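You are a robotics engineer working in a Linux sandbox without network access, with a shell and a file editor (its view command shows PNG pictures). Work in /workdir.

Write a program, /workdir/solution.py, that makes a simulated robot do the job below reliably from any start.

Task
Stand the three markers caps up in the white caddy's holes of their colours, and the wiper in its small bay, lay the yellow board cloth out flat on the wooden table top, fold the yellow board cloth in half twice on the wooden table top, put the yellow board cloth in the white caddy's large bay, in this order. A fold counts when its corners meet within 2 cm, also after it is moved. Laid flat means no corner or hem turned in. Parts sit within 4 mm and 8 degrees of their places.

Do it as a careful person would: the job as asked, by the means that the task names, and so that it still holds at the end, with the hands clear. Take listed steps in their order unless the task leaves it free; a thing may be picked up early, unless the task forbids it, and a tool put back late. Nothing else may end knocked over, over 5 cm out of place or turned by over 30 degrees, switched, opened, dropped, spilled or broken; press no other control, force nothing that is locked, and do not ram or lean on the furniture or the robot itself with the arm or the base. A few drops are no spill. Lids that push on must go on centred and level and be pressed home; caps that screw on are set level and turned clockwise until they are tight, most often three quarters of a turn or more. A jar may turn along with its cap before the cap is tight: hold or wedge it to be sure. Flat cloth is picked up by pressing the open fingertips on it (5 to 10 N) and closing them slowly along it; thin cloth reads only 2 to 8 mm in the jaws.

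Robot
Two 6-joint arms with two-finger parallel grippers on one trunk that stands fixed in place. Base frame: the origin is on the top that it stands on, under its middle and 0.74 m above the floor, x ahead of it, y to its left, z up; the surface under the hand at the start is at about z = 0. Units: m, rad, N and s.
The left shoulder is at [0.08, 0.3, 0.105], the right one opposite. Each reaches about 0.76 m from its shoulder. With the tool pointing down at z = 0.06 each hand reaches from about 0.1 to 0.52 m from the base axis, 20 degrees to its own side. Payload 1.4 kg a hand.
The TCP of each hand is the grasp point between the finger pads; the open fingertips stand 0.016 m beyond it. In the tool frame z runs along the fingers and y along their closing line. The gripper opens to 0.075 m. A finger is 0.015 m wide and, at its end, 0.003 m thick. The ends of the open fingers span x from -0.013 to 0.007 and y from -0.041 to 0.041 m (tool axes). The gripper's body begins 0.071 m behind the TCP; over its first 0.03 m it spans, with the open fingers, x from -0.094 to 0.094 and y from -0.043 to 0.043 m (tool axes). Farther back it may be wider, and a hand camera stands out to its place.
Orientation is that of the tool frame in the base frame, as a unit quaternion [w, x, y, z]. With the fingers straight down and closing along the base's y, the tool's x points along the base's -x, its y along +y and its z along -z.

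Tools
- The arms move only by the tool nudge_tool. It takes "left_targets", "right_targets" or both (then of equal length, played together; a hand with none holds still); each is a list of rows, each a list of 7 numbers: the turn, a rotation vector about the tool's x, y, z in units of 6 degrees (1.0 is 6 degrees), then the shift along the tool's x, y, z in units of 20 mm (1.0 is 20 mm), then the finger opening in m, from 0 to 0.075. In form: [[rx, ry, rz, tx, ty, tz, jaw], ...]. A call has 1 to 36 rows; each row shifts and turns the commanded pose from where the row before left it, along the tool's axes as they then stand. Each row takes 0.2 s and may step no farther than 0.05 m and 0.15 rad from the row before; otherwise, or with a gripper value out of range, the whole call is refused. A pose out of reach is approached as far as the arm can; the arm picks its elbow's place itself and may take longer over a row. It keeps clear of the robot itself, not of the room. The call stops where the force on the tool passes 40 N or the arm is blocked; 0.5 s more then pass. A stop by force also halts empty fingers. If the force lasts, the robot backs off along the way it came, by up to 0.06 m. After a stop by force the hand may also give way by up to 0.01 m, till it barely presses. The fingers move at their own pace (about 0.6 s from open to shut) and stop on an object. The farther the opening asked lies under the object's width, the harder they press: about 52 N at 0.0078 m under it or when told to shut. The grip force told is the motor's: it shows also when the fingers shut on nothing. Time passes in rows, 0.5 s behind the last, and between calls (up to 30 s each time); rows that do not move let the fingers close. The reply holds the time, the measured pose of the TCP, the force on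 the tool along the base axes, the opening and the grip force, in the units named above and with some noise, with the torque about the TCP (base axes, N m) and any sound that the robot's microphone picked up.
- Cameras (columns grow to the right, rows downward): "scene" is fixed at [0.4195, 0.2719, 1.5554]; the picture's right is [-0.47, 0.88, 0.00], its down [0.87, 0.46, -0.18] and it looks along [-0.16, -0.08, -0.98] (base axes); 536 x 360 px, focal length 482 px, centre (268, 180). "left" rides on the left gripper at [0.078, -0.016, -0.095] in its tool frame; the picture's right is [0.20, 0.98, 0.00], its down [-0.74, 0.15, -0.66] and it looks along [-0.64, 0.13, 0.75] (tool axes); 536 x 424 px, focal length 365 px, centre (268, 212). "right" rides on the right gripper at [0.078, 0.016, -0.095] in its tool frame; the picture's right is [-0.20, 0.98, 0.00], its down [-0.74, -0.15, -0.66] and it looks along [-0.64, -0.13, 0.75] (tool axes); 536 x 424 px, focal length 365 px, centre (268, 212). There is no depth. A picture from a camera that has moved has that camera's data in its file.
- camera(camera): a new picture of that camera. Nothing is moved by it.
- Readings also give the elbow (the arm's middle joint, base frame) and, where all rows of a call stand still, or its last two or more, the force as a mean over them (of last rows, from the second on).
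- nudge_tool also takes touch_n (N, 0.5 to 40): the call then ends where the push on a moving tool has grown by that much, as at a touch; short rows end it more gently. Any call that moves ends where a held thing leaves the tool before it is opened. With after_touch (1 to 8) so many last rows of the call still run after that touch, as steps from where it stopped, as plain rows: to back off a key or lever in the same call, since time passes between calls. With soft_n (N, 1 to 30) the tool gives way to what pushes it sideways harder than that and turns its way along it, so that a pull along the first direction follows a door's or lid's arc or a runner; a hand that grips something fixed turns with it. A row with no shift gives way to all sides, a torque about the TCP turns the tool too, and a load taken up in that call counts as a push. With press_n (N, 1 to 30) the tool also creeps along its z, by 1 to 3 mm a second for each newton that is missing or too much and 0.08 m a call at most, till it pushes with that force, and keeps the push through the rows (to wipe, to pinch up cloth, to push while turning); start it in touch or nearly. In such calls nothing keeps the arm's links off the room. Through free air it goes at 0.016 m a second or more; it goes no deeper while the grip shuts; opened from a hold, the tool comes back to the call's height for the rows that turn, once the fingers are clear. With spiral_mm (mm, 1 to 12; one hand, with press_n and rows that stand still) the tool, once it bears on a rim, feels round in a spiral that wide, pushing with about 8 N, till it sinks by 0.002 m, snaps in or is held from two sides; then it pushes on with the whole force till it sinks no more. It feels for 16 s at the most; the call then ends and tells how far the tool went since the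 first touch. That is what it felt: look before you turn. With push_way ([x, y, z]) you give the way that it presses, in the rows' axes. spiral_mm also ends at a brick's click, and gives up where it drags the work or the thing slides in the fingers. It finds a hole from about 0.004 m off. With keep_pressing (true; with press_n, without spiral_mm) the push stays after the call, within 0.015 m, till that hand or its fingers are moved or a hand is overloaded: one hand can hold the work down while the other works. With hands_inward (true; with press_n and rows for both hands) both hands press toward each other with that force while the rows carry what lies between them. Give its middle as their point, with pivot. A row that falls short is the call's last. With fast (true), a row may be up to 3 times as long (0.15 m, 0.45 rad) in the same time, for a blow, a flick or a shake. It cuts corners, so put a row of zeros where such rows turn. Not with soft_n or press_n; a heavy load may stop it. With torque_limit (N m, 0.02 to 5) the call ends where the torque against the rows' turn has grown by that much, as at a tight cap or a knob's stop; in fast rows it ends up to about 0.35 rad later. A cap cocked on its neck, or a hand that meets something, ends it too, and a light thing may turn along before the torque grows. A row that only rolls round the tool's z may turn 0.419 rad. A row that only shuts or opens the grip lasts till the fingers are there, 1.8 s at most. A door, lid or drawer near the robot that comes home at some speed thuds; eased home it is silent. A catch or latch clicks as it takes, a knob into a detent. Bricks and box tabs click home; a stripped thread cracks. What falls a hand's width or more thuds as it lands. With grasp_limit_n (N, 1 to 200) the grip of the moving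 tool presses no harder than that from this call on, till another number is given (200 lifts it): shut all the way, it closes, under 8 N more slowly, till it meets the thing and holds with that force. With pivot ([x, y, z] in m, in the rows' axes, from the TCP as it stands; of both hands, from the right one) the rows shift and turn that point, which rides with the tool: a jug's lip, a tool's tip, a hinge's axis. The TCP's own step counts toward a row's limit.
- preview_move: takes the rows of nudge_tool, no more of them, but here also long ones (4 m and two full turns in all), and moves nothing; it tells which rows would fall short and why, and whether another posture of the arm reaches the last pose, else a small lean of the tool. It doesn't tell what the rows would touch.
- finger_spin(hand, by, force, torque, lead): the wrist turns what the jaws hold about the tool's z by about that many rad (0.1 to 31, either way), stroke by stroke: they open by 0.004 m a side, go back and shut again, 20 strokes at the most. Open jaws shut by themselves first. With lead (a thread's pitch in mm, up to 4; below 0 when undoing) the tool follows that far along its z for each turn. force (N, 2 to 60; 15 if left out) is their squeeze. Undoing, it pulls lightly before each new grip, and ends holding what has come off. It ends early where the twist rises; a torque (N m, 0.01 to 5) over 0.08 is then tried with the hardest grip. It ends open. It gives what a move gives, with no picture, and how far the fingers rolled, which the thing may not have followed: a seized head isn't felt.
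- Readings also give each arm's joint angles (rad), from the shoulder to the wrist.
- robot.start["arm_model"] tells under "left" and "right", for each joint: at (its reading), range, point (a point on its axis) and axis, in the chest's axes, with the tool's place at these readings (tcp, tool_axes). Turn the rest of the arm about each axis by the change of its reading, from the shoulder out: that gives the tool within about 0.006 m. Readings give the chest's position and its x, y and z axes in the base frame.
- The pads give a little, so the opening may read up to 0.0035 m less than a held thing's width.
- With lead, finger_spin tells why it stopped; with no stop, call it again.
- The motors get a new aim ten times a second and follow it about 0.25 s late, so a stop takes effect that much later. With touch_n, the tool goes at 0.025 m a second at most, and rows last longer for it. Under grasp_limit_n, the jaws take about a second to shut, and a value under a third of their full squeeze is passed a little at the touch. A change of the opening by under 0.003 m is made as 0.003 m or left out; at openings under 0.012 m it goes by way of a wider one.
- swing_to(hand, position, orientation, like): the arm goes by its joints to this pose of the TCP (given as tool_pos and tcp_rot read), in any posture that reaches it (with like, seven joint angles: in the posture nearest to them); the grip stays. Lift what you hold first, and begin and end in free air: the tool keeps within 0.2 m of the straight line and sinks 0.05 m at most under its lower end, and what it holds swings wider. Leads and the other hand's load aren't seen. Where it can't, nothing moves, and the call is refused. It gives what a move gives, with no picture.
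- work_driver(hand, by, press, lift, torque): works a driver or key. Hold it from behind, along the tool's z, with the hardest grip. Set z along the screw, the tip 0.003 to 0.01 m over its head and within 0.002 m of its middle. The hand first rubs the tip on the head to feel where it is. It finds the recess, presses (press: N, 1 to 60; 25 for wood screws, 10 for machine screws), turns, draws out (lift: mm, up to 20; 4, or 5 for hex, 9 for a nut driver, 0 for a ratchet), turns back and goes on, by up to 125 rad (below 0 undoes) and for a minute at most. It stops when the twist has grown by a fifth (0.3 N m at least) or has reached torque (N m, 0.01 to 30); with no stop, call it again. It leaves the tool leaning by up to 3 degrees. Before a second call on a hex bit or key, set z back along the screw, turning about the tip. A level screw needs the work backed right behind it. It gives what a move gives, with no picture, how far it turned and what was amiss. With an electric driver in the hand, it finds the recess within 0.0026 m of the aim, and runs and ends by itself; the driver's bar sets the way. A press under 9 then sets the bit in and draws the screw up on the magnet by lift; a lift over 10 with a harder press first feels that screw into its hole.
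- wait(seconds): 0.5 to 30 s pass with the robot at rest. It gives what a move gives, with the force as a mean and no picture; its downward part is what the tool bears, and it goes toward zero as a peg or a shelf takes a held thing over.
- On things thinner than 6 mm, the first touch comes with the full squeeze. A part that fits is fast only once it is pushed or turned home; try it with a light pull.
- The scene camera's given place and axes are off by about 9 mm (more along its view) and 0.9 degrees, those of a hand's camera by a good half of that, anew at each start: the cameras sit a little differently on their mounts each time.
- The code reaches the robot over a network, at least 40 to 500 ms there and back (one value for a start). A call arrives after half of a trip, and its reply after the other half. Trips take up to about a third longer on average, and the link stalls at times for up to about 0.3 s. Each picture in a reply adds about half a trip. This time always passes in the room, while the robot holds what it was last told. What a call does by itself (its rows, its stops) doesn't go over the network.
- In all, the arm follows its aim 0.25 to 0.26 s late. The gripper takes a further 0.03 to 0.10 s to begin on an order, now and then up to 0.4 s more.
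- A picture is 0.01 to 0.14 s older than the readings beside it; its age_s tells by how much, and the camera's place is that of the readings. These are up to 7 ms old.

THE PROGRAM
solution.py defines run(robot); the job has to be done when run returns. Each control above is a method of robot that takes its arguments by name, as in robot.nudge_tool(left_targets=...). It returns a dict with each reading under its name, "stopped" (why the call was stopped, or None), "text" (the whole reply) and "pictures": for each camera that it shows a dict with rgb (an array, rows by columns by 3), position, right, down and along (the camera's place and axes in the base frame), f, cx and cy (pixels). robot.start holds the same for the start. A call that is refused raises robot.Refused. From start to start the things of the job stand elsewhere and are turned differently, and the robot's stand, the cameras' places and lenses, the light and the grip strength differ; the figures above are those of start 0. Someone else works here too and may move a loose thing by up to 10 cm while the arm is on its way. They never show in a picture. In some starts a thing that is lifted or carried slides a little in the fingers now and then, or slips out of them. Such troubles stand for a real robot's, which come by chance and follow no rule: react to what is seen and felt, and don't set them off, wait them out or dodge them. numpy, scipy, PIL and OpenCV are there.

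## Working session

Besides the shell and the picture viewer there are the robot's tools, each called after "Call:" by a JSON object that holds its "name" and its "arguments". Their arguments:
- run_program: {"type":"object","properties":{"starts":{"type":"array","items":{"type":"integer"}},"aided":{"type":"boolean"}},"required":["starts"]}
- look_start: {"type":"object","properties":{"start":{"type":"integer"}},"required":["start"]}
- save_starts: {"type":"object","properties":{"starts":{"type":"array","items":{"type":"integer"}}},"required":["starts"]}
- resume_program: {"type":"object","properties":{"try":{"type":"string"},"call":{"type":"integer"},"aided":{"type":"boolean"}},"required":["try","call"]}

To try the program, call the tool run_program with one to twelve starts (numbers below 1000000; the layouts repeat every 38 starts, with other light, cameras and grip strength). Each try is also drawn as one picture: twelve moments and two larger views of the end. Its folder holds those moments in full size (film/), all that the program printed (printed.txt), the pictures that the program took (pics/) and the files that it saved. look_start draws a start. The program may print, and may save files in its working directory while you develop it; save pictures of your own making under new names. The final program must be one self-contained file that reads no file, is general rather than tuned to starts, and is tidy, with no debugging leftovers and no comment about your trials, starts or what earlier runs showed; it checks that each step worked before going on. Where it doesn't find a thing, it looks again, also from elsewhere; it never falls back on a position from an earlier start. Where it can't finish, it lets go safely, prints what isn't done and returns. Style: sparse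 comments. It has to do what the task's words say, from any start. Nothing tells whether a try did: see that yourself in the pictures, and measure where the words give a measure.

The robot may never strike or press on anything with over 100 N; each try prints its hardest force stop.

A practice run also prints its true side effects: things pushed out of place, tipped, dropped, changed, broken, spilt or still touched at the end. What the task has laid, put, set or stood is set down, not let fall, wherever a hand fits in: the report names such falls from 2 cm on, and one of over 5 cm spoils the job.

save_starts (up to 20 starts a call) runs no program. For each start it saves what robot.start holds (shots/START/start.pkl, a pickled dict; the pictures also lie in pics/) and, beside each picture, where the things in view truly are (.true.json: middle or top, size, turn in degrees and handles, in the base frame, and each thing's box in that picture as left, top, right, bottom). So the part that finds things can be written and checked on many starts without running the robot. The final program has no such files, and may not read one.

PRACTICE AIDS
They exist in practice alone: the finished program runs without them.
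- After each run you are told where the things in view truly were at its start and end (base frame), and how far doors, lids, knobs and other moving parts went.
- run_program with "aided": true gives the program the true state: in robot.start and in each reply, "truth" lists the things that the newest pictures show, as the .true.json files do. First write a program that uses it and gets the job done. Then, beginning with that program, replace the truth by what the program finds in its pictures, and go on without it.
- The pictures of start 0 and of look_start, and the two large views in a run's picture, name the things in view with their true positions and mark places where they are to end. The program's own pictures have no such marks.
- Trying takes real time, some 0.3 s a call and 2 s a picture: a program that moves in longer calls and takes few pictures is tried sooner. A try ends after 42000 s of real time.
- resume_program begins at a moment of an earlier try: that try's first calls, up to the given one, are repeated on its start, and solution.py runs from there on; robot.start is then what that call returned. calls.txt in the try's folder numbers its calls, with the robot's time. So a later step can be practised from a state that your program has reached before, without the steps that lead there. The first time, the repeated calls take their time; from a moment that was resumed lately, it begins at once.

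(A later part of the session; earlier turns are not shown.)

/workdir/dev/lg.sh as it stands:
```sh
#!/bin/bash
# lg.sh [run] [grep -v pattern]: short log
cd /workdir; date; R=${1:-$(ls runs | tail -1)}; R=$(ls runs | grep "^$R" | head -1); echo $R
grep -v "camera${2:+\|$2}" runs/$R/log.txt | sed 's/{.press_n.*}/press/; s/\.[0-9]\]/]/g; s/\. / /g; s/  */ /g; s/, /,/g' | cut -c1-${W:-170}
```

Call:
{"name": "run_program", "arguments": {"starts": [5,6,7,8], "aided": true}}

```text
start 5: the program ran to its end; ended at 231 s after 134 calls; force stops 0; side effects: none; picture: runs/049_start5/film.png
truly, at the start (base frame, m): red board marker middle [0.355, 0.266, 0.01], turned 74.0 degrees; green board marker middle [0.321, 0.34, 0.01], turned 80.0 degrees; blue board marker middle [0.409, 0.423, 0.01], turned 71.0 degrees; orange board wiper middle [0.398, 0.514, 0.015], turned 180.0 degrees; yellow board cloth middle [0.189, 0.436, 0.018], its own corners [[0.189, 0.353, 0.001], [0.083, 0.466, 0.002], [0.147, 0.486, 0.019], [0.291, 0.414, 0.001]], 29% lying open; wooden table top top [0.151, 0.035, 0.0], turned 90.0 degrees; white caddy's large bay top [0.36, 0.665, 0.005], turned 90.0 degrees; blue t-shirt middle [0.267, -0.162, 0.025], its own corners (two of the hem, then the upper outer ends) [[0.353, -0.161, 0.002], [0.269, -0.129, 0.014], [0.29, -0.261, 0.001], [0.283, -0.088, 0.001]], the middle of its top edge [0.201, -0.249, 0.003], 19% lying open; folded blue t-shirt middle [0.315, -0.532, 0.031], turned 91.0 degrees; folded blue t-shirt middle [0.307, -0.537, 0.01], turned 89.0 degrees; white caddy middle [0.303, 0.665, 0.025], turned 90.0 degrees
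truly, at the end (base frame, m): red board marker middle [0.355, 0.266, 0.01], turned 74.0 degrees; green board marker middle [0.321, 0.336, 0.01], turned 80.0 degrees; blue board marker middle [0.177, 0.725, 0.072], turned 0.0 degrees; orange board wiper middle [0.398, 0.514, 0.015], turned 180.0 degrees; yellow board cloth middle [0.189, 0.436, 0.018], its own corners [[0.189, 0.353, 0.001], [0.083, 0.466, 0.002], [0.147, 0.486, 0.019], [0.291, 0.414, 0.001]], 29% lying open; wooden table top top [0.151, 0.035, 0.0], turned 90.0 degrees; white caddy's large bay top [0.366, 0.663, 0.005], turned 89.0 degrees; blue t-shirt middle [0.267, -0.162, 0.025], its own corners (two of the hem, then the upper outer ends) [[0.353, -0.161, 0.002], [0.269, -0.129, 0.014], [0.29, -0.261, 0.001], [0.283, -0.088, 0.001]], the middle of its top edge [0.201, -0.249, 0.003], 19% lying open; white caddy middle [0.31, 0.664, 0.025], turned 89.0 degrees; folded blue t-shirt middle [0.315, -0.532, 0.031], turned 91.0 degrees; folded blue t-shirt middle [0.307, -0.537, 0.01], turned 89.0 degrees
Stopped: the green marker was not found. Not done: standing the markers in their holes; putting the wiper in its bay; spreading, folding and stowing the cloth.

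start 6: the program ran to its end; ended at 1281 s after 640 calls; force stops 0; side effects: none; picture: runs/049_start6/film.png
truly, at the start (base frame, m): red board marker middle [0.384, 0.384, 0.01], turned 95.0 degrees; green board marker middle [0.336, 0.247, 0.01], turned 107.0 degrees; blue board marker middle [0.371, 0.32, 0.01], turned 105.0 degrees; orange board wiper middle [0.34, 0.507, 0.015], turned -178.0 degrees; yellow board cloth middle [0.189, 0.436, 0.018], its own corners [[0.189, 0.353, 0.001], [0.083, 0.466, 0.002], [0.147, 0.486, 0.019], [0.291, 0.414, 0.001]], 29% lying open; wooden table top top [0.151, 0.035, 0.0], turned 90.0 degrees; white caddy's large bay top [0.36, 0.665, 0.005], turned 90.0 degrees; blue t-shirt middle [0.267, -0.162, 0.025], its own corners (two of the hem, then the upper outer ends) [[0.353, -0.161, 0.002], [0.269, -0.129, 0.014], [0.29, -0.261, 0.001], [0.283, -0.088, 0.001]], the middle of its top edge [0.201, -0.249, 0.003], 19% lying open; folded blue t-shirt middle [0.315, -0.532, 0.031], turned 91.0 degrees; folded blue t-shirt middle [0.307, -0.537, 0.01], turned 89.0 degrees; white caddy middle [0.303, 0.665, 0.025], turned 90.0 degrees
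truly, at the end (base frame, m): red board marker middle [0.173, 0.604, 0.072], turned 4.0 degrees; green board marker middle [0.173, 0.666, 0.072], turned 4.0 degrees; blue board marker middle [0.173, 0.724, 0.072], turned 1.0 degrees; orange board wiper middle [0.231, 0.664, 0.02], turned -90.0 degrees; yellow board cloth middle [0.314, 0.119, 0.003], its own corners [[0.163, 0.25, 0.01], [0.197, -0.01, 0.027], [0.466, -0.021, 0.008], [0.45, 0.261, 0.006]], 92% lying open; wooden table top top [0.151, 0.035, 0.0], turned 90.0 degrees; white caddy's large bay top [0.36, 0.665, 0.005], turned 90.0 degrees; blue t-shirt middle [0.267, -0.162, 0.025], its own corners (two of the hem, then the upper outer ends) [[0.353, -0.161, 0.002], [0.269, -0.129, 0.014], [0.29, -0.261, 0.001], [0.283, -0.088, 0.001]], the middle of its top edge [0.201, -0.249, 0.003], 19% lying open; white caddy middle [0.304, 0.665, 0.025], turned 90.0 degrees; folded blue t-shirt middle [0.315, -0.532, 0.031], turned 91.0 degrees; folded blue t-shirt middle [0.307, -0.537, 0.01], turned 89.0 degrees
Stopped: the cloth could not be folded and put away. Not done: spreading, folding and stowing the cloth.

start 7: the program ran to its end; ended at 417 s after 219 calls; force stops 0; side effects: none; picture: runs/049_start7/film.png
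truly, at the start (base frame, m): red board marker middle [0.395, 0.388, 0.01], turned 93.0 degrees; green board marker middle [0.312, 0.238, 0.01], turned 122.0 degrees; blue board marker middle [0.394, 0.434, 0.01], turned 88.0 degrees; orange board wiper middle [0.323, 0.507, 0.015], turned 165.0 degrees; yellow board cloth middle [0.189, 0.436, 0.018], its own corners [[0.189, 0.353, 0.001], [0.083, 0.466, 0.002], [0.147, 0.486, 0.019], [0.291, 0.414, 0.001]], 29% lying open; wooden table top top [0.151, 0.035, 0.0], turned 90.0 degrees; white caddy's large bay top [0.36, 0.665, 0.005], turned 90.0 degrees; blue t-shirt middle [0.267, -0.162, 0.025], its own corners (two of the hem, then the upper outer ends) [[0.353, -0.161, 0.002], [0.269, -0.129, 0.014], [0.29, -0.261, 0.001], [0.283, -0.088, 0.001]], the middle of its top edge [0.201, -0.249, 0.003], 19% lying open; folded blue t-shirt middle [0.315, -0.532, 0.031], turned 91.0 degrees; folded blue t-shirt middle [0.307, -0.537, 0.01], turned 89.0 degrees; white caddy middle [0.303, 0.665, 0.025], turned 90.0 degrees
truly, at the end (base frame, m): red board marker middle [0.173, 0.603, 0.072], turned 4.0 degrees; green board marker middle [0.173, 0.664, 0.072], turned 8.0 degrees; blue board marker middle [0.173, 0.723, 0.072], turned 5.0 degrees; orange board wiper middle [0.231, 0.663, 0.02], turned -90.0 degrees; yellow board cloth middle [0.38, 0.097, 0.016], its own corners [[0.49, 0.114, 0.001], [0.319, 0.018, 0.01], [0.32, 0.145, 0.004], [0.465, 0.014, 0.009]], 27% lying open; wooden table top top [0.151, 0.035, 0.0], turned 90.0 degrees; white caddy's large bay top [0.36, 0.665, 0.005], turned 90.0 degrees; blue t-shirt middle [0.267, -0.162, 0.025], its own corners (two of the hem, then the upper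 outer ends) [[0.353, -0.161, 0.002], [0.269, -0.129, 0.014], [0.29, -0.261, 0.001], [0.283, -0.088, 0.001]], the middle of its top edge [0.201, -0.249, 0.003], 19% lying open; white caddy middle [0.304, 0.665, 0.025], turned 90.0 degrees; folded blue t-shirt middle [0.315, -0.532, 0.031], turned 91.0 degrees; folded blue t-shirt middle [0.307, -0.537, 0.01], turned 89.0 degrees
Stopped: an arm was stopped on its way: stopped in row 2 (left hand): the arm was blocked (arm near the other arm); the commanded pose is now the measured one. Not done: spreading, folding and stowing the cloth.

start 8: the program ran to its end; ended at 8 s after 6 calls; force stops 0; side effects: none; picture: runs/049_start8/film.png
truly, at the start (base frame, m): red board marker middle [0.404, 0.375, 0.01], turned 93.0 degrees; green board marker middle [0.262, 0.267, 0.01], turned 71.0 degrees; blue board marker middle [0.4, 0.422, 0.01], turned 88.0 degrees; orange board wiper middle [0.373, 0.507, 0.015], turned -156.0 degrees; yellow board cloth middle [0.189, 0.436, 0.018], its own corners [[0.189, 0.353, 0.001], [0.083, 0.466, 0.002], [0.147, 0.486, 0.019], [0.291, 0.414, 0.001]], 29% lying open; wooden table top top [0.151, 0.035, 0.0], turned 90.0 degrees; white caddy's large bay top [0.36, 0.665, 0.005], turned 90.0 degrees; blue t-shirt middle [0.267, -0.162, 0.025], its own corners (two of the hem, then the upper outer ends) [[0.353, -0.161, 0.002], [0.269, -0.129, 0.014], [0.29, -0.261, 0.001], [0.283, -0.088, 0.001]], the middle of its top edge [0.201, -0.249, 0.003], 19% lying open; folded blue t-shirt middle [0.315, -0.532, 0.031], turned 91.0 degrees; folded blue t-shirt middle [0.307, -0.537, 0.01], turned 89.0 degrees; white caddy middle [0.303, 0.665, 0.025],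 turned 90.0 degrees
truly, at the end (base frame, m): red board marker middle [0.404, 0.375, 0.01], turned 93.0 degrees; green board marker middle [0.262, 0.267, 0.01], turned 71.0 degrees; blue board marker middle [0.4, 0.422, 0.01], turned 88.0 degrees; orange board wiper middle [0.373, 0.507, 0.015], turned -156.0 degrees; yellow board cloth middle [0.189, 0.436, 0.018], its own corners [[0.189, 0.353, 0.001], [0.083, 0.466, 0.002], [0.147, 0.486, 0.019], [0.291, 0.414, 0.001]], 29% lying open; wooden table top top [0.151, 0.035, 0.0], turned 90.0 degrees; white caddy's large bay top [0.36, 0.665, 0.005], turned 90.0 degrees; blue t-shirt middle [0.267, -0.162, 0.025], its own corners (two of the hem, then the upper outer ends) [[0.353, -0.161, 0.002], [0.269, -0.129, 0.014], [0.29, -0.261, 0.001], [0.283, -0.088, 0.001]], the middle of its top edge [0.201, -0.249, 0.003], 19% lying open; white caddy middle [0.303, 0.665, 0.025], turned 90.0 degrees; folded blue t-shirt middle [0.315, -0.532, 0.031], turned 91.0 degrees; folded blue t-shirt middle [0.307, -0.537, 0.01], turned 89.0 degrees
Stopped: 0.0751 is not a number from 0 to 0.075. Not done: standing the markers in their holes; putting the wiper in its bay; spreading, folding and stowing the cloth.
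```

```bash
cd /workdir; ls runs | tail -5; dev/lg.sh 049_start5 | head -150
```

```text
048_start3
049_start5
049_start6
049_start7
049_start8
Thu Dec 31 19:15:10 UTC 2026
049_start5
1 t1.7 r5 [ 259.6 -283.9 140] w75.0 g0 f3 roll0.3 
2 t3.7 l6 [275.6 151.2 125 ] w75.0 g0 f-0 roll-0.2 
5 t6.1 l3 [250.2 69.8 125] w75.0 g0 f-1 roll0.2 
8 t9.0 l6 [350.4 219.6 124] w75.0 g0 f1 roll0.4 
11 t11.9 l6 [342.7 402.9 124] w75.0 g0 f1 roll0.1 
14 t14.7 l6 [231.6 547 123] w75.0 g0 f-2 roll-0.2 
17 t17.2 l5 [ 87.2 600.3 126] w75.0 g0 f-2 roll-0.1 
20 t19.9 l5 [113.5 453.2 125] w75.0 g0 f2 roll-0.2 
 cal [] [array([0.,0.,0.,0.,0.,0.]),array([0.,0.,0.,0.,0.,0.])] [293.7 657.5 0 ] 2
22 t25.2 l20 [238 519.9 205] w75.0 g0 f1 roll28.5 
 cal [] [array([-0 ,0.2,0.2,0 ,-0.3,0 ]),array([ 0.,-0.,0.,-0.,-0.,-0.])] [303.5 666.4 0] 2
 fit 23 caddy_edges 0.74 318 [302.4 666.7 -1] [0.3 1.1 0]
24 t29.1 l11 [224.7 505.5 148] w75.0 g0 f1 roll29.8 
 cal [0] [array([-0 ,-0.5,0.6,-2.6,-0.7,-1]),array([ 0.,-0.,0.,0.,0.,-0.])] [311.8 665.4 0] 2
 fit 25 caddy_edges 0.74 315 [311.6 667.5 0] [ 0.5 -0.5 -0]
26 t32.4 l8 [189.1 660.5 154] w75.0 g0 f-1 roll10.0 
 cal [0.6 0] [array([-0 ,-0.3,0.3,-1.8,-0.5,-0]),array([-0.,0.,-0.,0.,0.,0.])] [307.7 666.3 0] 2
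 fit 27 caddy_edges 0.78 252 [308.1 665.8 -0] [-0.3 0.4 0]
28 t37.6 l17 [224.9 652.2 128] w75.0 g0 f-0 roll1.3 
 cal [0.9 1 0] [array([-0 ,-0.3,0.1,-1.6,-0.6,-1]),array([-0.,0.,-0.,0.,0.,-0.])] [309.7 666.9 0] 2
 fit 29 caddy_edges 0.85 226 [310.4 668.2 0] [ 1.3 0.2 -0 ]
30 t41.6 l10 [110.2 637.6 158] w75.0 g0 f-0 roll-45.8 
 cal [0.8 0.9 0.2 1] [array([-0 ,-0.2,0.2,-1.8,-0.7,-1]),array([ 0.,0.,0.,0.,0.,-0.])] [310.3 667.5 0 ] 2
 fit 31 caddy_edges 0.78 185 [309.7 668.1 1] [0.7 0.5 0 ]
32 t45.6 l11 [106.4 640.1 248 ] w75.0 g0 f2 roll-31.8 
 cal [0.8 0.8 0.4 1.1 0] [array([-0 ,-0.2,0.2,-1.7,-0.6,-1]),array([-0.,0.,0.,0.,0.,-0.])] [309.5 667.5 0 ] 2
 fit 33 caddy_edges 0.74 186 [309.7 669.1 -0] [ 1.1 0.8 -0 ]
34 t49.5 r10 [219.6 44.2 125] w75.0 g0 f-1 roll-0.4 
 cal [0.8 0.8 0.7 1 0.4 1 ] [array([-0.1,-0 ,0.2,-1.6,-0.6,-1]),array([-0.,0.,0.,0.,-0.,0.])] [309.2 667.6 -0] 4
36 t54.6 r16 [349.5 225.7 271] w75.0 g0 f0 roll-41.4 
 cal [0.8 0.8 0.7 1 0.4 1 ] [array([-0.1,-0 ,0.1,-1.6,-0.6,-1]),array([-0.4,1.6,1.4,0.9,0.3,-0])] [308.9 667.7 -0] 4
 fit 37 caddy_edges 0.79 260 [306.5 670.2 -6] [ 0.8 1.7 -1]
38 t57.7 r5 [381.7 219 184] w75.0 g0 f1 roll-42.8 
 cal [0.8 0.8 0.7 1 0.4 1 0] [array([ 1.1,-0 ,0.1,-1.6,-0.6,-1]),array([-1.3,0.6,1.5,0.8,0.2,-2])] [316.5 662.5 -0] 4
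 fit 39 caddy_edges 0.75 323 [318.2 663.5 1] [ 1.1 0.3 -1]
40 t60.8 r4 [412.1 223.5 220] w75.0 g0 f0 roll-49.8 
 cal [0.8 0.8 0.7 0.9 0.4 1 0.6 0] [array([ 1.8,-0.1,0.2,-1.7,-0.6,-1]),array([-1.2,0.2,1.4,1.7,0.6,-2])] [320.9 659.4 -0] 4
 fit 41 caddy_edges 0.75 331 [321.2 659.1 0] [ 0.6 0.5 -1]
42 t68.9 r29 [255.1 257.5 178] w75.0 g0 f1 roll53.9 
 cal [0.8 0.8 0.7 0.9 0.4 1 0.7 0.5 0] [array([ 1.7,-0.1,0.2,-1.7,-0.6,-1]),array([-1.1,0.5,1 ,1.8,1 ,-2])] [320.3 659.7 -0] 4
 fit 43 caddy_edges 0.76 336 [319.4 661.1 -0] [ 0.9 0.7 -1]
44 t74.1 r16 [ 265 -282.2 144] w75.0 g0 f1 roll-0.4 
 cal [0.8 0.8 0.7 0.9 0.4 1 0.9 0.5 0.4 0] [array([ 1.8,-0.1,0.3,-1.7,-0.6,-1]),array([-1.1,0.4,0.8,2.2,1 ,-2])] [320.6 659.4 -0] 4
 fit 23 caddy_edges 0.74 317 [321.1 659 0] [ 0.4 0.7 -1]
 fit 25 caddy_edges 0.74 314 [318.3 660 -0] [ 0.6 0.6 -1]
 fit 27 caddy_edges 0.79 253 [320.9 659.2 -1] [ 0.4 0.3 -1]
 fit 29 caddy_edges 0.85 225 [320.4 659.4 -1] [ 0.9 0.7 -2 ]
 fit 31 caddy_edges 0.78 184 [320.2 659.4 -0] [ 0.5 0.7 -1]
 fit 33 caddy_edges 0.74 186 [320.9 660.6 -1] [ 1 0.7 -1]
 fit 37 caddy_edges 0.78 258 [319.3 657.7 -0] [ 0 0.6 -1]
 fit 39 caddy_edges 0.74 319 [321.1 659.2 -0] [ 0.5 0.5 -1]
 fit 41 caddy_edges 0.74 328 [321.3 659.4 0] [ 0.5 0.5 -1]
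 fit 43 caddy_edges 0.76 336 [319.8 660.3 -1] [ 0.7 0.7 -1]
 cal [0.5 1.1 0.7 0.8 0.6 1.1 0.9 0.5 0.4 0] [array([ 1.9,-0.1,0.3,-1.7,-0.7,-1]),array([-1.2,0.5,0.6,2.5,1 ,-2])] [321.9 658.5 -0] 4
== pick_marker call 44 17:53:28
45 t81.4 l25 [380.6 398.3 125] w75.0 g0 f-0 roll-0.0 
 fit 46 marker_edges 0.70 85 [478.8 382.3 8] [ 0 -0 155]
47 t84.5 l9 [390 421.2 49] w36.0 g0 f1 roll0.3 
 fit 48 marker_edges 0.99 120 [480.5 385.5 6] [ 1.5 -0.3 156]
49 t86.6 l5 [391.2 426.7 37] w36.0 g0 f-0 roll-0.2 
 miss 2.8 dz -1.3
50 t88.4 l5 [391.8 423.7 37] w36.0 g0 f1 roll-0.1 
 miss 0.4 dz -0.6
51 t90.1 l4 [391.5 422.7 19] w36.0 g0 f0 roll-0.2 {'touch_n': 6} 
52 t91.3 l1 [391.1 422.5 18] w18.0 g53 f1 roll-0.4 
== insert_marker call 52 17:54:10
53 t98.6 l32 [183 719.9 173 ] w18.0 g53 f1 roll-1.1 
 fit 54 marker_edges 0.80 40 [-87.9 -0.4 44] [ 0 20.7 0]
 fit 54 caddy_edges 0.73 179 [322.2 658.5 0] [ 0.2 0.5 -1]
 miss 1.8 dz 15.9
55 t101.2 l5 [181.5 722.1 156] w18.0 g53 f1 roll0.6 
 miss 1.5 dz -1.0
56 t103.0 l5 [182.4 719.6 157] w18.0 g53 f-1 roll0.0 
 miss 0.8 dz 0.3
 fit 57 marker_edges 0.82 40 [-87.6 -0.8 44] [ 0.1 20.8 0]
 fit 57 caddy_edges 0.71 184 [324.2 656.9 0] [ 0.3 0.1 -1]
 miss 2.3 dz 1.3
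58 t105.3 l5 [184.3 720.2 157] w18.0 g53 f-0 roll0.8 
 miss 1.1 dz 1.8
59 t107.0 l5 [183.8 719.9 156] w18.0 g53 f-0 roll0.3 
 miss 1.2 dz 0.5
60 t108.8 l5 [185.3 719.7 155 ] w18.0 g53 f-0 roll0.8 
 miss 1.0 dz -1.1
61 t110.6 l5 [184.9 717.7 153] w18.0 g53 f-0 roll0.6 
 miss 2.1 dz -2.6
 fit 62 marker_edges 0.86 42 [-88.4 -0.9 44] [ 0.1 20.3 0]
 fit 62 caddy_edges 0.74 184 [324.1 657.1 0] [ 0.3 0.2 -1]
 miss 2.3 dz -3.4
63 t113.2 l5 [186.7 720.3 157] w18.0 g53 f0 roll-0.0 
 miss 2.7 dz 0.8
64 t115.0 l5 [183.8 719.9 158] w18.0 g53 f0 roll0.4 
 miss 0.4 dz 1.5
 fit 65 marker_edges 0.84 41 [-87.8 -0.7 44] [ 0 20.7 0]
 fit 65 caddy_edges 0.72 177 [322.5 657.6 1 ] [ 0.3 0.2 -1]
 miss 1.9 dz 2.1
66 t117.3 l5 [183.9 720.1 154] w18.0 g53 f-0 roll0.4 
 miss 1.0 dz -1.5
 fit 67 marker_edges 0.82 40 [-88 -0.8 44] [ 0 20.6 0]
 fit 67 caddy_edges 0.72 186 [322.2 658.5 0] [ 0.4 0.2 -1]
 miss 1.2 dz -1.6
68 t121.1 l8 [181.4 720 105] w18.0 g52 f2 roll0.0 {'touch_n': 5} 
69 t122.3 l1 [181.5 720 105] w46.1 g0 f1 roll0.1 
70 t123.9 l4 [182 720.1 168] w46.1 g0 f-2 roll1.1 
 fit 71 marker_edges 0.59 71 [193.9 721 10 ] [ -0.8 -90.6 -2 ]
 check True
== pick_marker call 71 17:56:20
72 t131.7 l32 [251.1 71 121 ] w46.1 g0 f-0 roll0.1 
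75 t134.8 l6 [349.8 220.9 123] w46.1 g0 f-1 roll0.5 
78 t137.4 l5 [289.7 359.6 127] w75.0 g0 f-1 roll-0.1 
 fit 79 marker_edges 0.85 79 [392.2 312.9 8] [ 0 -0 164]
80 t140.2 l8 [299.9 339.8 47] w36.0 g0 f1 roll0.3 
 fit 81 marker_edges 0.97 117 [393.3 312.3 6] [ 1.8 -0.2 165]
82 t142.4 l5 [299.1 337.7 38] w36.0 g0 f1 roll0.1 
 miss 0.7 dz 0.4
83 t144.1 l4 [298.3 337.2 18] w36.0 g0 f1 roll-0.2 {'touch_n': 6} 
84 t145.3 l1 [298.3 336.8 17] w18.4 g53 f2 roll-0.2 
== insert_marker call 84 17:57:12
85 t152.4 l31 [184.2 660.7 171] w18.4 g53 f1 roll-0.6 
 fit 86 marker_edges 0.82 41 [-89 0.1 43] [-0 20.4 -0]
 fit 86 caddy_edges 0.67 175 [325 657.3 0] [ 0.4 -0.7 -2]
 fit 86 caddy_edges 0.35 92 [321.7 663.4 -9] [-0.1 5.2 0]
 !! insert_marker the marker did not go in
== put_back call 86 17:57:37
87 t160.2 l30 [297.3 334.9 72] w18.4 g53 f2 roll-1.0 
88 t163.3 l8 [299.9 337.5 17] w18.4 g53 f2 roll-0.2 {'touch_n': 6} 
89 t164.5 l1 [300 337.5 17] w36.4 g0 f-0 roll0.0 
== pick_marker call 90 17:58:15
91 t167.7 l10 [252.1 70.2 124] w36.4 g0 f-2 roll-0.4 
94 t171.3 l10 [294.1 357.6 126] w75.0 g0 f1 roll0.6 
 fit 95 marker_edges 0.88 81 [394 312.9 7] [ 0 -0 165]
96 t174.2 l7 [298.9 339.3 48] w36.0 g0 f1 roll0.1 
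 fit 97 marker_edges 0.95 115 [394.9 312.4 6 ] [ 1.8 -0.2 165]
98 t176.4 l5 [301.2 335.4 39] w36.0 g0 f1 roll0.1 
 miss 1.3 dz 0.9
99 t178.1 l4 [299.7 336.6 17] w36.0 g0 f1 roll0.0 {'touch_n': 6} 
100 t179.4 l1 [298.8 336.2 15] w18.4 g53 f-0 roll-0.2 
== insert_marker call 100 17:58:51
101 t186.5 l31 [183.8 661.6 175] w18.4 g53 f1 roll-0.4 
 fit 102 marker_edges 0.80 40 [-89.5 0.4 41] [-0.1 20.4 -0]
 fit 102 caddy_edges 0.69 176 [325.5 656.2 0] [ 0.3 -0.8 -2]
 fit 102 caddy_edges 0.36 91 [322.1 662 -8] [-0 5.2 0]
 !! insert_marker the marker did not go in
== put_back call 102 17:59:14
103 t194.0 l30 [301.5 338.5 69] w18.4 g53 f2 roll-0.5 
104 t197.0 l8 [297.4 334.4 16] w18.4 g53 f2 roll-0.2 {'touch_n': 6} 
105 t198.2 l1 [296.5 332.5 16 ] w36.2 g0 f1 roll-0.8 
== pick_marker call 106 17:59:55
107 t201.4 l10 [254.6 71.5 120] w36.4 g0 f-2 roll0.4 
```

View /workdir/runs/049_start5/film.png

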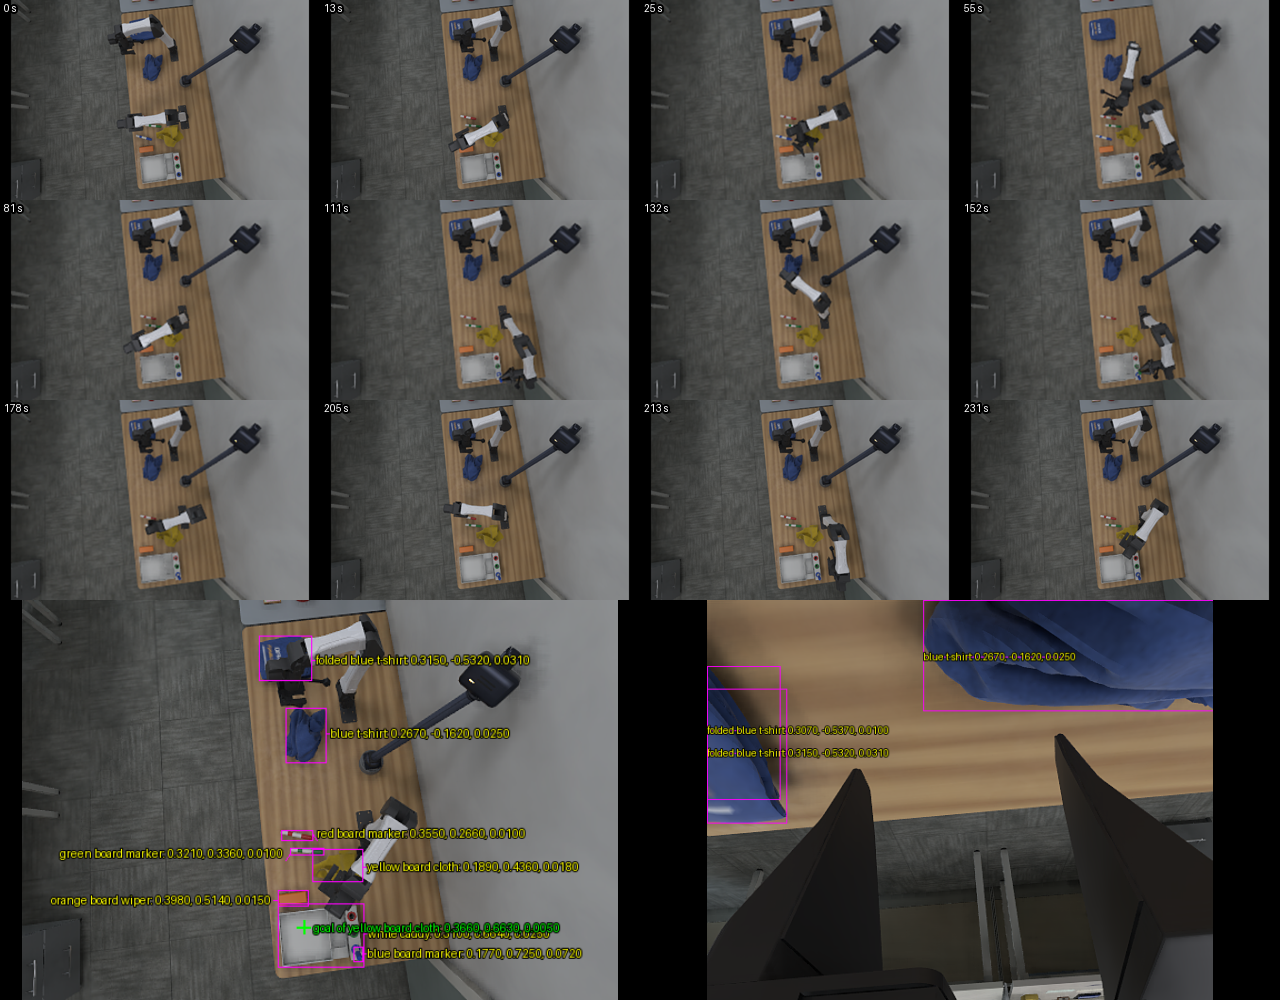

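```bash
cd /workdir; W=200 dev/lg.sh 049_start7 'fit\|miss\|cal ' | awk '/put_away/{p=1} p' | head -150
```

```text
== put_away call 127 18:02:21
128 t240.6 l17 [399.3 202.8 122] w74.9 g0 f0 roll0.1 r17 [278 -76.1 124] w74.9 g0 f-2 roll0.0 
 spot [329,116,0] 0.4980000000000005
132 t244.8 l9 [199.4 454.3 126] w74.9 g0 f2 roll-0.1 
134 t249.1 l14 [164.2 463.1 124] w74.9 g0 f-0 roll-0.3 
136 t252.5 l10 [117.8 498.1 126 ] w74.9 g0 f2 roll0.2 
 TRUTH measured [[[189,353,1],[83,466,2],[147,486,19],[291,414,1]],0.29,0.054]
 share 0.30
 quad 0.30 [[91,466],[141,339],[317,396],[235,517]] [137,186,146,153] dents [7,8,25,29] [ 2 3 16 14]
== unfurl call 137 18:03:00
138 t255.6 r7 [ 259.8 -281.1 141] w74.9 g0 f1 roll-0.3 
139 t258.2 l9 [310.1 427 46] w42.1 g0 f1 roll-3.8 
 sight [318,436,0] [-3,-3,0]
141 t260.4 l4 [307.3 423.3 15] w42.1 g0 f2 roll-4.0 
142 t261.7 l2 [307.6 423.1 14] w42.1 g0 f7 roll-4.0 press 
143 t269.1 l6 [302.5 421.4 15] w7.0 g6 f8 roll-4.7 press 
 TRUTH closed [[[190,350,1],[83,466,2],[151,481,28],[297,423,0]],0.29,0.053]
145 t276.9 l31 [335 384.6 37] w2.0 g53 f1 roll-0.6 
146 t279.8 r10 [299.1 43.5 127] w74.9 g0 f0 roll-0.0 
148 t282.0 r4 [215.8 71.3 122] w74.9 g0 f-3 roll-0.2 
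 TRUTH tip [[[346,136,8],[256,115,3],[375,279,1],[327,375,1]],0.34,0.043]
 tip (array([236,106]),'in',59,'angle',69)
150 t286.3 r14 [236.4 113.7 46] w26.5 g0 f2 roll-4.1 
 sight [237,106,0] [-2,3,0]
152 t288.5 r4 [235.3 115.5 19 ] w26.5 g0 f2 roll-4.3 
153 t289.7 r2 [235.4 115.9 17] w26.5 g0 f4 roll-4.7 press 
154 t296.6 r6 [240.1 120.3 17] w2.7 g12 f9 roll-6.1 press 
 TRUTH closed [[[346,136,7],[253,113,1],[375,279,1],[327,375,1]],0.34,0.041]
156 t305.3 l36 [262.2 335.1 56] w2.0 g53 f0 roll-0.6 r36 [211.7 55.3 38] w2.3 g9 f2 roll-0.7 
157 t306.3 l1 [246.8 336.5 44] w2.0 g53 f1 roll-0.6 r1 [194.7 54.3 28] w2.3 g9 f1 roll-0.9 
158 t307.5 l1 [246.9 337.4 44 ] w40.2 g0 f1 roll-0.2 
159 t308.9 l3 [246.3 337.5 91] w40.2 g0 f-1 roll-0.3 
160 t311.4 l8 [404.1 171.6 127] w74.9 g0 f-2 roll0.4 
 TRUTH tip [[[430,159,1],[221,57,0],[362,205,3],[246,392,1]],0.53,0.031]
 tip (array([427,152]),'in',170,'angle',93)
162 t315.5 l14 [420.6 149.4 47 ] w26.1 g0 f2 roll-3.8 
 sight [427,152,0] [2,1,0]
164 t317.7 l4 [422.3 149.6 13] w26.1 g0 f1 roll-4.4 
165 t319.0 l2 [422.7 149.2 13] w26.1 g0 f5 roll-4.2 press 
166 t321.2 l6 [421.3 150.7 13] w1.2 g53 f7 roll-3.6 press 
 TRUTH closed [[[421,163,4],[221,57,1],[371,197,4],[251,385,1]],0.52,0.031]
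== lay call 167 18:09:43
168 t329.6 l33 [204.2 275 18] w1.2 g53 f3 roll1.1 r33 [196.3 5.2 26] w2.3 g9 f1 roll-0.5 
169 t330.8 l1 [202.6 274.9 17] w40.2 g0 f2 roll0.5 r1 [195.2 3 26] w40.2 g0 f-0 roll-0.3 
170 t332.2 l3 [195 275.5 62] w40.2 g0 f-1 roll-1.3 r3 [195 0.9 71] w40.2 g0 f-2 roll0.0 
171 t334.4 l7 [254.8 240.8 126] w74.9 g0 f-1 roll0.1 r7 [168.2 -35.8 128] w74.9 g0 f-1 roll0.0 
174 t338.9 l13 [389 242 126] w74.9 g0 f-1 roll0.4 r13 [377.2 -36.2 125 ] w74.9 g0 f-0 roll-0.1 
177 t341.6 l3 [428.9 180.6 125] w74.9 g0 f-2 roll-0.0 
179 t345.2 l10 [266.1 295.1 124] w74.9 g0 f1 roll-0.5 
 TRUTH measured [[[202,292,9],[224,25,24],[286,214,1],[471,197,13]],0.55,0.031]
 share 0.52
 quad 0.52 [[211,287],[185,38],[420,93],[475,188]] [250,241,110,282] dents [16,21,10,6] [14 19 43 9]
== unfurl call 180 18:10:58
181 t348.8 r8 [ 260.7 -282.9 139] w74.9 g0 f3 roll-0.2 
182 t353.6 l20 [355.1 100.3 49 ] w42.1 g0 f1 roll3.4 
 sight [361,88,0] [0,0,0]
184 t355.8 l4 [355.9 100.1 16] w41.7 g0 f3 roll4.0 
185 t357.1 l2 [354.8 98.6 15] w41.7 g0 f6 roll4.0 press 
186 t359.7 l6 [359 95.7 14] w2.0 g44 f9 roll2.2 press 
 TRUTH closed [[[219,286,9],[231,22,29],[287,216,1],[479,164,7]],0.51,0.031]
188 t367.5 l31 [328 388.9 42] w2.0 g44 f2 roll1.8 
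189 t370.3 r10 [302.1 43.5 127] w74.9 g0 f-3 roll-0.2 
191 t372.5 r4 [234.4 123.2 124] w74.9 g0 f2 roll-0.0 
193 t374.5 r3 [308.4 110.9 125] w74.9 g0 f2 roll0.1 
 TRUTH tip [[[356,175,1],[258,184,6],[292,250,4],[362,357,1]],0.31,0.039]
 tip (array([355,170]),'in',94,'angle',67)
195 t378.0 r9 [350.5 175.9 51] w26.1 g0 f2 roll4.4 
 sight [356,171,0] [-2,5,0]
197 t380.3 r4 [350.3 179.8 17] w26.1 g1 f5 roll4.2 
198 t381.5 r2 [350.3 179.8 17] w26.1 g0 f7 roll4.2 press 
199 t388.7 r6 [355.4 192.1 16] w1.6 g52 f7 roll6.4 press 
 TRUTH closed [[[359,197,17],[257,184,6],[294,250,2],[362,357,1]],0.31,0.039]
201 t392.6 l21 [418.2 295.9 304] w2.0 g43 f-6 roll-10.0 r21 [381.7 92.3 270 ] w1.6 g52 f0 roll27.1 right hand out of reach,approached as far as the arm can: row 10 (row 10: the arm can't take that pos
202 t393.9 l1 [418.3 294.1 304] w40.2 g0 f-1 roll-10.3 
203 t395.4 l3 [417.1 293.6 352 ] w40.2 g0 f-3 roll-12.7 
204 t398.0 l9 [406 169.7 130] w74.9 g0 f0 roll-0.1 
206 t399.8 l6 [420.5 139.5 125] w74.9 g0 f-1 roll-0.1 left hand out of reach,approached as far as the arm can: row 2 (row 2: the arm would meet the other arm; short by 0.027 m and 0.07 rad)
208 t401.4 l6 [421.6 138.9 125] w74.9 g0 f1 roll-0.1 left hand out of reach,approached as far as the arm can: row 1 (row 1: the arm would meet the other arm; short by 0.021 m and 0.052 rad)
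210 t403.0 l6 [421.6 138.8 125] w74.9 g0 f-0 roll-0.1 left hand out of reach,approached as far as the arm can: row 1 (row 1: the arm would meet the other arm; short by 0.021 m and 0.052 rad)
 !! find_tip no corner was found
== set_down call 211 18:15:05
212 t405.3 r11 [378 90.4 271] w1.6 g53 f-2 roll26.9 right hand out of reach,approached as far as the arm can: row 1 (row 1: the arm would meet the other arm; short by 0.012 m and 0.017 rad)
213 t406.7 l1 [422.4 140.8 126 ] w40.2 g0 f-1 roll-0.1 r1 [379.3 85.1 270] w39.4 g0 f0 roll26.4 
214 t408.3 l3 [421.2 138.6 173] w40.2 g0 f2 roll-0.1 r3 [379.9 88.4 319] w39.8 g0 f3 roll32.6 
215 t409.5 l12 [418.2 140 173] w74.9 g0 f-1 roll0.0 r12 [375.6 87.6 314] w74.9 g0 f-2 roll32.1 stopped in row 2 (left hand): the arm was blocked (arm near the other 
 !! measure an arm was stopped on its way: stopped in row 2 (left hand): the arm was blocked (arm near the other arm); the commanded pose is now the measured one
== put_back call 215 18:15:25
216 t410.5 l1 [418.2 140 173] w74.9 g0 f-2 roll0.1 
== set_down call 216 18:15:26
217 t411.8 l1 [418.8 139.9 174 ] w40.2 g0 f-1 roll0.1 r1 [375.9 88.1 315] w39.8 g0 f0 roll32.1 
218 t413.2 l3 [418.4 139.7 219] w40.2 g0 f-3 roll0.1 r3 [376.1 87.3 360] w39.8 g0 f4 roll35.6 
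219 t416.5 l12 [201.7 441.3 139] w74.9 g0 f1 roll-0.5 r12 [ 258.9 -278.3 140] w74.9 g0 f1 roll0.7 
```

```bash
cd /workdir; W=200 dev/lg.sh 049_start6 'fit\|miss\|cal ' | awk '/put_away/{p=1} p' | grep -v '^[0-9]' | grep -v 'closed\|sight' | head -120; for s in 5 6 7; do grep ' cal ' runs/049_start$s/log.txt | tail -1; done
```

```text
== put_away call 110 18:01:07
 spot [330,108,0] 0.5
 TRUTH measured [[[189,353,1],[83,466,2],[147,486,19],[291,414,1]],0.29,0.054]
 share 0.29
 quad 0.29 [[109,465],[163,344],[333,388],[261,509]] [132,176,141,158] dents [15,11,23,27] [ 8 9 16 14]
== unfurl call 122 18:01:40
 TRUTH tip [[[332,130,25],[218,137,10],[411,268,2],[343,391,1]],0.41,0.038]
 tip (array([260,100]),'in',80,'angle',110)
 !! scoop the cloth has moved
== set_down call 134 18:04:25
 TRUTH measured [[[332,129,24],[218,138,10],[411,268,2],[345,391,1]],0.42,0.036]
 share 0.40
 quad 0.40 [[337,398],[233,118],[277,84],[423,251]] [299,55,222,170] dents [37,16,29,29] [38 16 4 18]
== unfurl call 146 18:05:04
 TRUTH tip [[[292,393,40],[289,292,1],[269,259,21],[268,165,1]],0.32,0.049]
 tip (array([336,132]),'in',107,'angle',110)
 TRUTH tip [[[204,348,3],[441,197,1],[260,231,4],[139,85,1]],0.64,0.037]
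 tip (array([479,179]),'in',-171,'angle',97)
== lay call 173 18:09:54
 !! carry the left hand cannot reach [0.41 0.24 0.15]
== set_down call 173 18:09:54
 TRUTH measured [[[211,354,3],[436,196,1],[260,235,3],[137,83,1]],0.67,0.029]
 share 0.66
 quad 0.66 [[232,345],[138,87],[436,125],[475,190]] [274,300,76,289] dents [27,49,5,22] [12 27 38 1]
== unfurl call 187 18:10:35
 TRUTH tip [[[382,178,41],[393,381,26],[360,342,1],[223,151,13]],0.38,0.054]
 tip (array([272,118]),'in',89,'angle',113)
 TRUTH tip [[[398,122,1],[283,388,21],[346,305,1],[218,72,1]],0.55,0.023]
 tip (array([405,109]),'in',152,'angle',90)
== lay call 215 18:15:30
 TRUTH measured [[[182,253,3],[472,230,1],[461,82,7],[227,40,3]],0.75,0.018]
 share 0.73
 quad 0.73 [[200,243],[176,39],[461,-7],[481,207]] [205,289,215,284] dents [3,10,6,6] [0 2 3 1]
== unfurl call 228 18:16:56
 TRUTH tip [[[298,120,1],[312,367,2],[329,252,6],[361,141,11]],0.53,0.037]
 tip (array([320,84]),'in',88,'angle',138)
 !! find_tip no corner was found
== set_down call 249 18:20:49
 TRUTH measured [[[354,106,1],[227,350,11],[375,278,1],[249,31,1]],0.51,0.024]
 share 0.49
 quad 0.49 [[210,327],[185,50],[360,87],[389,264]] [278,178,179,190] dents [11,49,22,23] [14 16 21 10]
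== unfurl call 259 18:21:19
 TRUTH tip [[[256,120,1],[405,85,1],[346,207,16],[272,371,19]],0.37,0.045]
 tip (array([412,72]),'in',97,'angle',76)
 TRUTH tip [[[411,186,4],[194,37,2],[263,257,3],[203,320,6]],0.6,0.044]
 tip (array([423,168]),'in',172,'angle',94)
== lay call 286 18:26:51
 TRUTH measured [[[189,281,1],[178,3,20],[458,-29,6],[478,261,11]],0.98,0.02]
 share 0.97
 quad 0.97 [[208,273],[200,-17],[463,-45],[495,242]] [290,265,288,288] dents [14,3,4,6] [4 4 0 0]
== take_hem call 303 18:28:27
== lay call 311 18:29:22
 TRUTH measured [[[450,274,3],[461,-16,6],[179,-24,1],[164,246,5]],0.95,0.015]
 share 0.93
 quad 0.93 [[185,243],[190,-32],[469,-32],[463,255]] [276,279,287,278] dents [6,6,6,9] [1 0 0 1]
== fold_once call 324 18:30:45
== take_hem call 324 18:30:45
 !! scoop the cloth has moved
== set_down call 326 18:30:53
 TRUTH measured [[[450,274,3],[461,-16,6],[179,-24,1],[164,246,5]],0.95,0.015]
 share 0.93
 quad 0.93 [[184,242],[189,-32],[469,-32],[464,252]] [274,279,284,280] dents [6,6,6,10] [1 1 0 1]
== take_hem call 338 18:31:35
== set_down call 345 18:32:49
 TRUTH measured [[[463,268,1],[465,-12,8],[177,-22,1],[178,257,4]],0.94,0.014]
 share 0.94
 quad 0.94 [[198,251],[189,-30],[473,-27],[474,247]] [282,284,274,276] dents [6,10,6,8] [0 2 0 0]
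== unfurl call 359 18:33:41
 TRUTH tip [[[423,156,2],[322,351,34],[285,250,1],[384,126,1]],0.61,0.043]
 tip (array([413,88]),'in',109,'angle',139)
 !! scoop the right hand cannot reach [0.42 0.1 0.03]
== set_down call 371 18:35:30
 TRUTH measured [[[423,156,2],[288,393,3],[285,250,1],[384,126,1]],0.62,0.025]
 share 0.62
 quad 0.62 [[248,293],[359,84],[523,185],[335,402]] [237,193,287,139] dents [40,35,15,13] [23 3 9 10]
== unfurl call 385 18:36:11
 TRUTH tip [[[324,268,17],[229,315,6],[301,204,1],[312,199,19]],0.32,0.04]
 tip (array([296,174]),'in',61,'angle',89)
 TRUTH tip [[[370,265,12],[171,220,1],[198,72,1],[363,191,1]],0.52,0.043]
 tip (array([411,185]),'in',175,'angle',133)
== lay call 414 18:42:10
 !! carry the left hand cannot reach [0.36 0.24 0.15]
== set_down call 414 18:42:10
 TRUTH measured [[[372,266,11],[171,220,1],[198,71,1],[359,187,1]],0.53,0.042]
 share 0.51
 quad 0.51 [[171,250],[200,63],[403,168],[373,337]] [188,228,171,220] dents [14,23,12,10] [14 18 17 13]
== unfurl call 426 18:42:47
 TRUTH tip [[[351,219,3],[309,128,15],[244,207,19],[329,359,24]],0.42,0.041]
 tip (array([315,98]),'in',95,'angle',120)
 !! find_tip no corner was found
== set_down call 447 18:46:01
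 TRUTH measured [[[370,117,7],[193,52,14],[227,195,2],[252,294,14]],0.46,0.033]
 share 0.44
 quad 0.44 [[208,302],[195,33],[381,104],[316,305]] [270,198,212,108] dents [28,25,3,23] [ 4 23 3 16]
== unfurl call 459 18:46:35
 TRUTH tip [[[318,390,34],[379,236,15],[227,62,8],[297,210,1]],0.47,0.034]
 tip (array([276,54]),'in',92,'angle',172)
 TRUTH tip [[[218,366,21],[334,144,3],[161,78,17],[396,188,12]],0.46,0.025]
 tip (array([411,172]),'in',171,'angle',102)
== lay call 488 18:50:48
 TRUTH measured [[[444,211,6],[315,112,18],[163,17,1],[180,265,1]],0.58,0.029]
 share 0.55
 quad 0.55 [[202,260],[176,5],[389,44],[457,194]] [257,217,164,264] dents [25,17,2,23] [ 8 16 34 9]
== unfurl call 499 18:51:58
 TRUTH tip [[[306,370,1],[324,261,9],[338,58,10],[280,128,1]],0.44,0.034]
 tip (array([349,50]),'in',94,'angle',94)
 TRUTH tip [[[241,422,1],[375,237,3],[190,36,17],[401,181,7]],0.53,0.023]
 tip (array([413,165]),'in',167,'angle',95)
== lay call 526 18:56:47
 TRUTH measured [[[467,287,6],[459,2,1],[176,10,13],[186,269,1]],0.91,0.02]
 share 0.89
 quad 0.89 [[207,262],[196,1],[464,-14],[483,265]] [262,269,280,276] dents [5,11,8,12] [3 0 0 4]
== take_hem call 539 18:57:54
== lay call 547 18:58:40
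 TRUTH measured [[[183,255,26],[174,-5,14],[438,-51,8],[458,237,7]],0.92,0.026]
 share 0.91
 quad 0.91 [[197,240],[185,-8],[445,-65],[473,220]] [249,266,287,277] dents [18,17,3,11] [1 9 6 1]
== take_hem call 560 18:59:47
== lay call 569 19:01:03
 TRUTH measured [[[471,279,1],[458,-10,1],[177,-6,1],[190,245,23]],0.92,0.023]
   cal [0.5 1.1 0.7 0.8 0.6 1.1 0.9 0.5 0.4 0.8] [array([ 1.9, -0.1,  0.3, -1.7, -0.7, -1.5]), array([-1.2,  0.5,  0.6,  2.5,  1. , -2.4])] [321.9 658.5  -0.5] 4
   cal [1.1 1.  0.8 0.8 1.2 1.1 0.7 0.7 0.5 1.1] [array([ 1.7,  0.4, -0.5, -3.5, -1.6,  3.7]), array([-1.1,  0.8, -0.5,  1.6,  2.4, -1.3])] [334.8 655.2  -1.5] 4
   cal [0.8 0.9 0.5 0.9 0.5 1.3 0.5 0.5 0.5 0.7] [array([ 0.3,  0.7, -0.4, -0.5, -1.6,  1.5]), array([-0.3,  0.5,  0.1,  0.3, -0.1, -1.8])] [310.4 662.2  -1.7] 4
```

```bash
cd /workdir; cat dev/show.py dev/multi.py; which gcc g++ cc clang tcc; python3 -c "import numba" ; python3 -c "import mujoco"; pip list 2>/dev/null | head -50; nproc; free -g
```

```text
# usage: show.py run scale n1 n2 ...   (call numbers of pictures; overlays the last fit of each model)
import sys,pickle; sys.path.insert(0,'dev'); import lib; from lib import *; from ov import tile
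def load(run): return {v['n']:v for v in pickle.load(open(f'runs/{run}/views.pkl','rb'))}
def mkview(run,v,arms={}):
    if v['side'] is None: return View(v['picture'],None,v['cast'])
    A=Arm(v['side'],pickle.load(open(f'runs/{run}/start.pkl','rb'))); A.read(v['reply']); A.offsets=v['offsets']; A.mount=v['mount']
    return View(v['picture'],A,v['cast'])
def draw(v,scale,fits=None):
    rgb=v['picture']['rgb']; g=min(2.0,200/np.percentile(rgb,98))
    im=cv2.resize(np.clip(rgb*g,0,255).astype(np.uint8),None,fx=scale,fy=scale,interpolation=cv2.INTER_CUBIC if scale>1 else cv2.INTER_AREA)
    for name,cp,pose,share in {f[0]:f for f in (v['fits'] if fits is None else fits)}.values():
        cam=Camera(cp,v['picture'])
        for p in cam.project(apply(pose,getattr(lib,name)(apply(inverse(pose),cam.position))[0])):
            cv2.circle(im,tuple(np.round((p+0.5)*scale-0.5).astype(int).tolist()),1,(255,0,255),-1)
    cv2.putText(im,str(v['n']),(4,16),0,0.5,(255,255,255),1); return im
if __name__=='__main__':
    V=load(sys.argv[1]); tile([draw(V[int(n)],float(sys.argv[2])) for n in sys.argv[3:]],width=1620)
def top(run, ns, box=(0.05,0.55,-0.1,0.55), scale=2, z=0.002):
    V=load(run); vs=[mkview(run,V[n]) for n in ns]; o=Outline(vs,z); tot=0; W=1e-9
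    for v in vs:
        e=v.camera.position; w=(TABLE.draw(v,v.clear,z)>0.99)/((TABLE.x-e[0])**2+(TABLE.y-e[1])**2+e[2]**2)**4
        tot=tot+w[...,None]*TABLE.draw(v,v.picture['rgb'],z); W=W+w
    im=cv2.resize(np.clip(tot/W[...,None]*1.2,0,255).astype(np.uint8),None,fx=scale,fy=scale)
    for p,s in zip(TABLE.to_cells(o.points),o.seen): cv2.circle(im,tuple(np.round((p+.5)*scale-.5).astype(int).tolist()),0,(0,255,0) if s else (255,0,0),-1)
    a,b=(TABLE.to_cells([[box[0],box[2]],[box[1],box[3]]])*scale).astype(int)
    return np.ascontiguousarray(im[a[1]:b[1],a[0]:b[0]].transpose(1,0,2)[::-1,::-1]),o
# multi.py scale crop run:n,n,n run:n,n ...  (crop = x0,y0,x1,y1 or -)
import sys; sys.path.insert(0,'dev'); from show import *; import glob
s=float(sys.argv[1]); ims=[]
for a in sys.argv[3:]:
    r,ns=a.split(':'); r=glob.glob(f'runs/{r}*')[0][5:]; V=load(r)
    for n in ns.split(','):
        im=draw(V[int(n)],s,[])
        if sys.argv[2]!='-':
            x0,y0,x1,y1=[int(float(c)*s) for c in sys.argv[2].split(',')]; im=im[y0:y1,x0:x1].copy()
        cv2.putText(im,r[:3]+':'+n,(4,32),0,0.5,(255,255,255),1); ims.append(im)
tile(ims,width=1620)
2
               total        used        free      shared  buff/cache   available
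Mem:               3           0           3           0           0           3
Swap:              0           0           0which: no gcc in (/usr/local/sbin:/usr/local/bin:/usr/sbin:/usr/bin:/sbin:/bin)
which: no g++ in (/usr/local/sbin:/usr/local/bin:/usr/sbin:/usr/bin:/sbin:/bin)
which: no cc in (/usr/local/sbin:/usr/local/bin:/usr/sbin:/usr/bin:/sbin:/bin)
which: no clang in (/usr/local/sbin:/usr/local/bin:/usr/sbin:/usr/bin:/sbin:/bin)
which: no tcc in (/usr/local/sbin:/usr/local/bin:/usr/sbin:/usr/bin:/sbin:/bin)
Traceback (most recent call last):
  File "<string>", line 1, in <module>
    import numba
ModuleNotFoundError: No module named 'numba'
```

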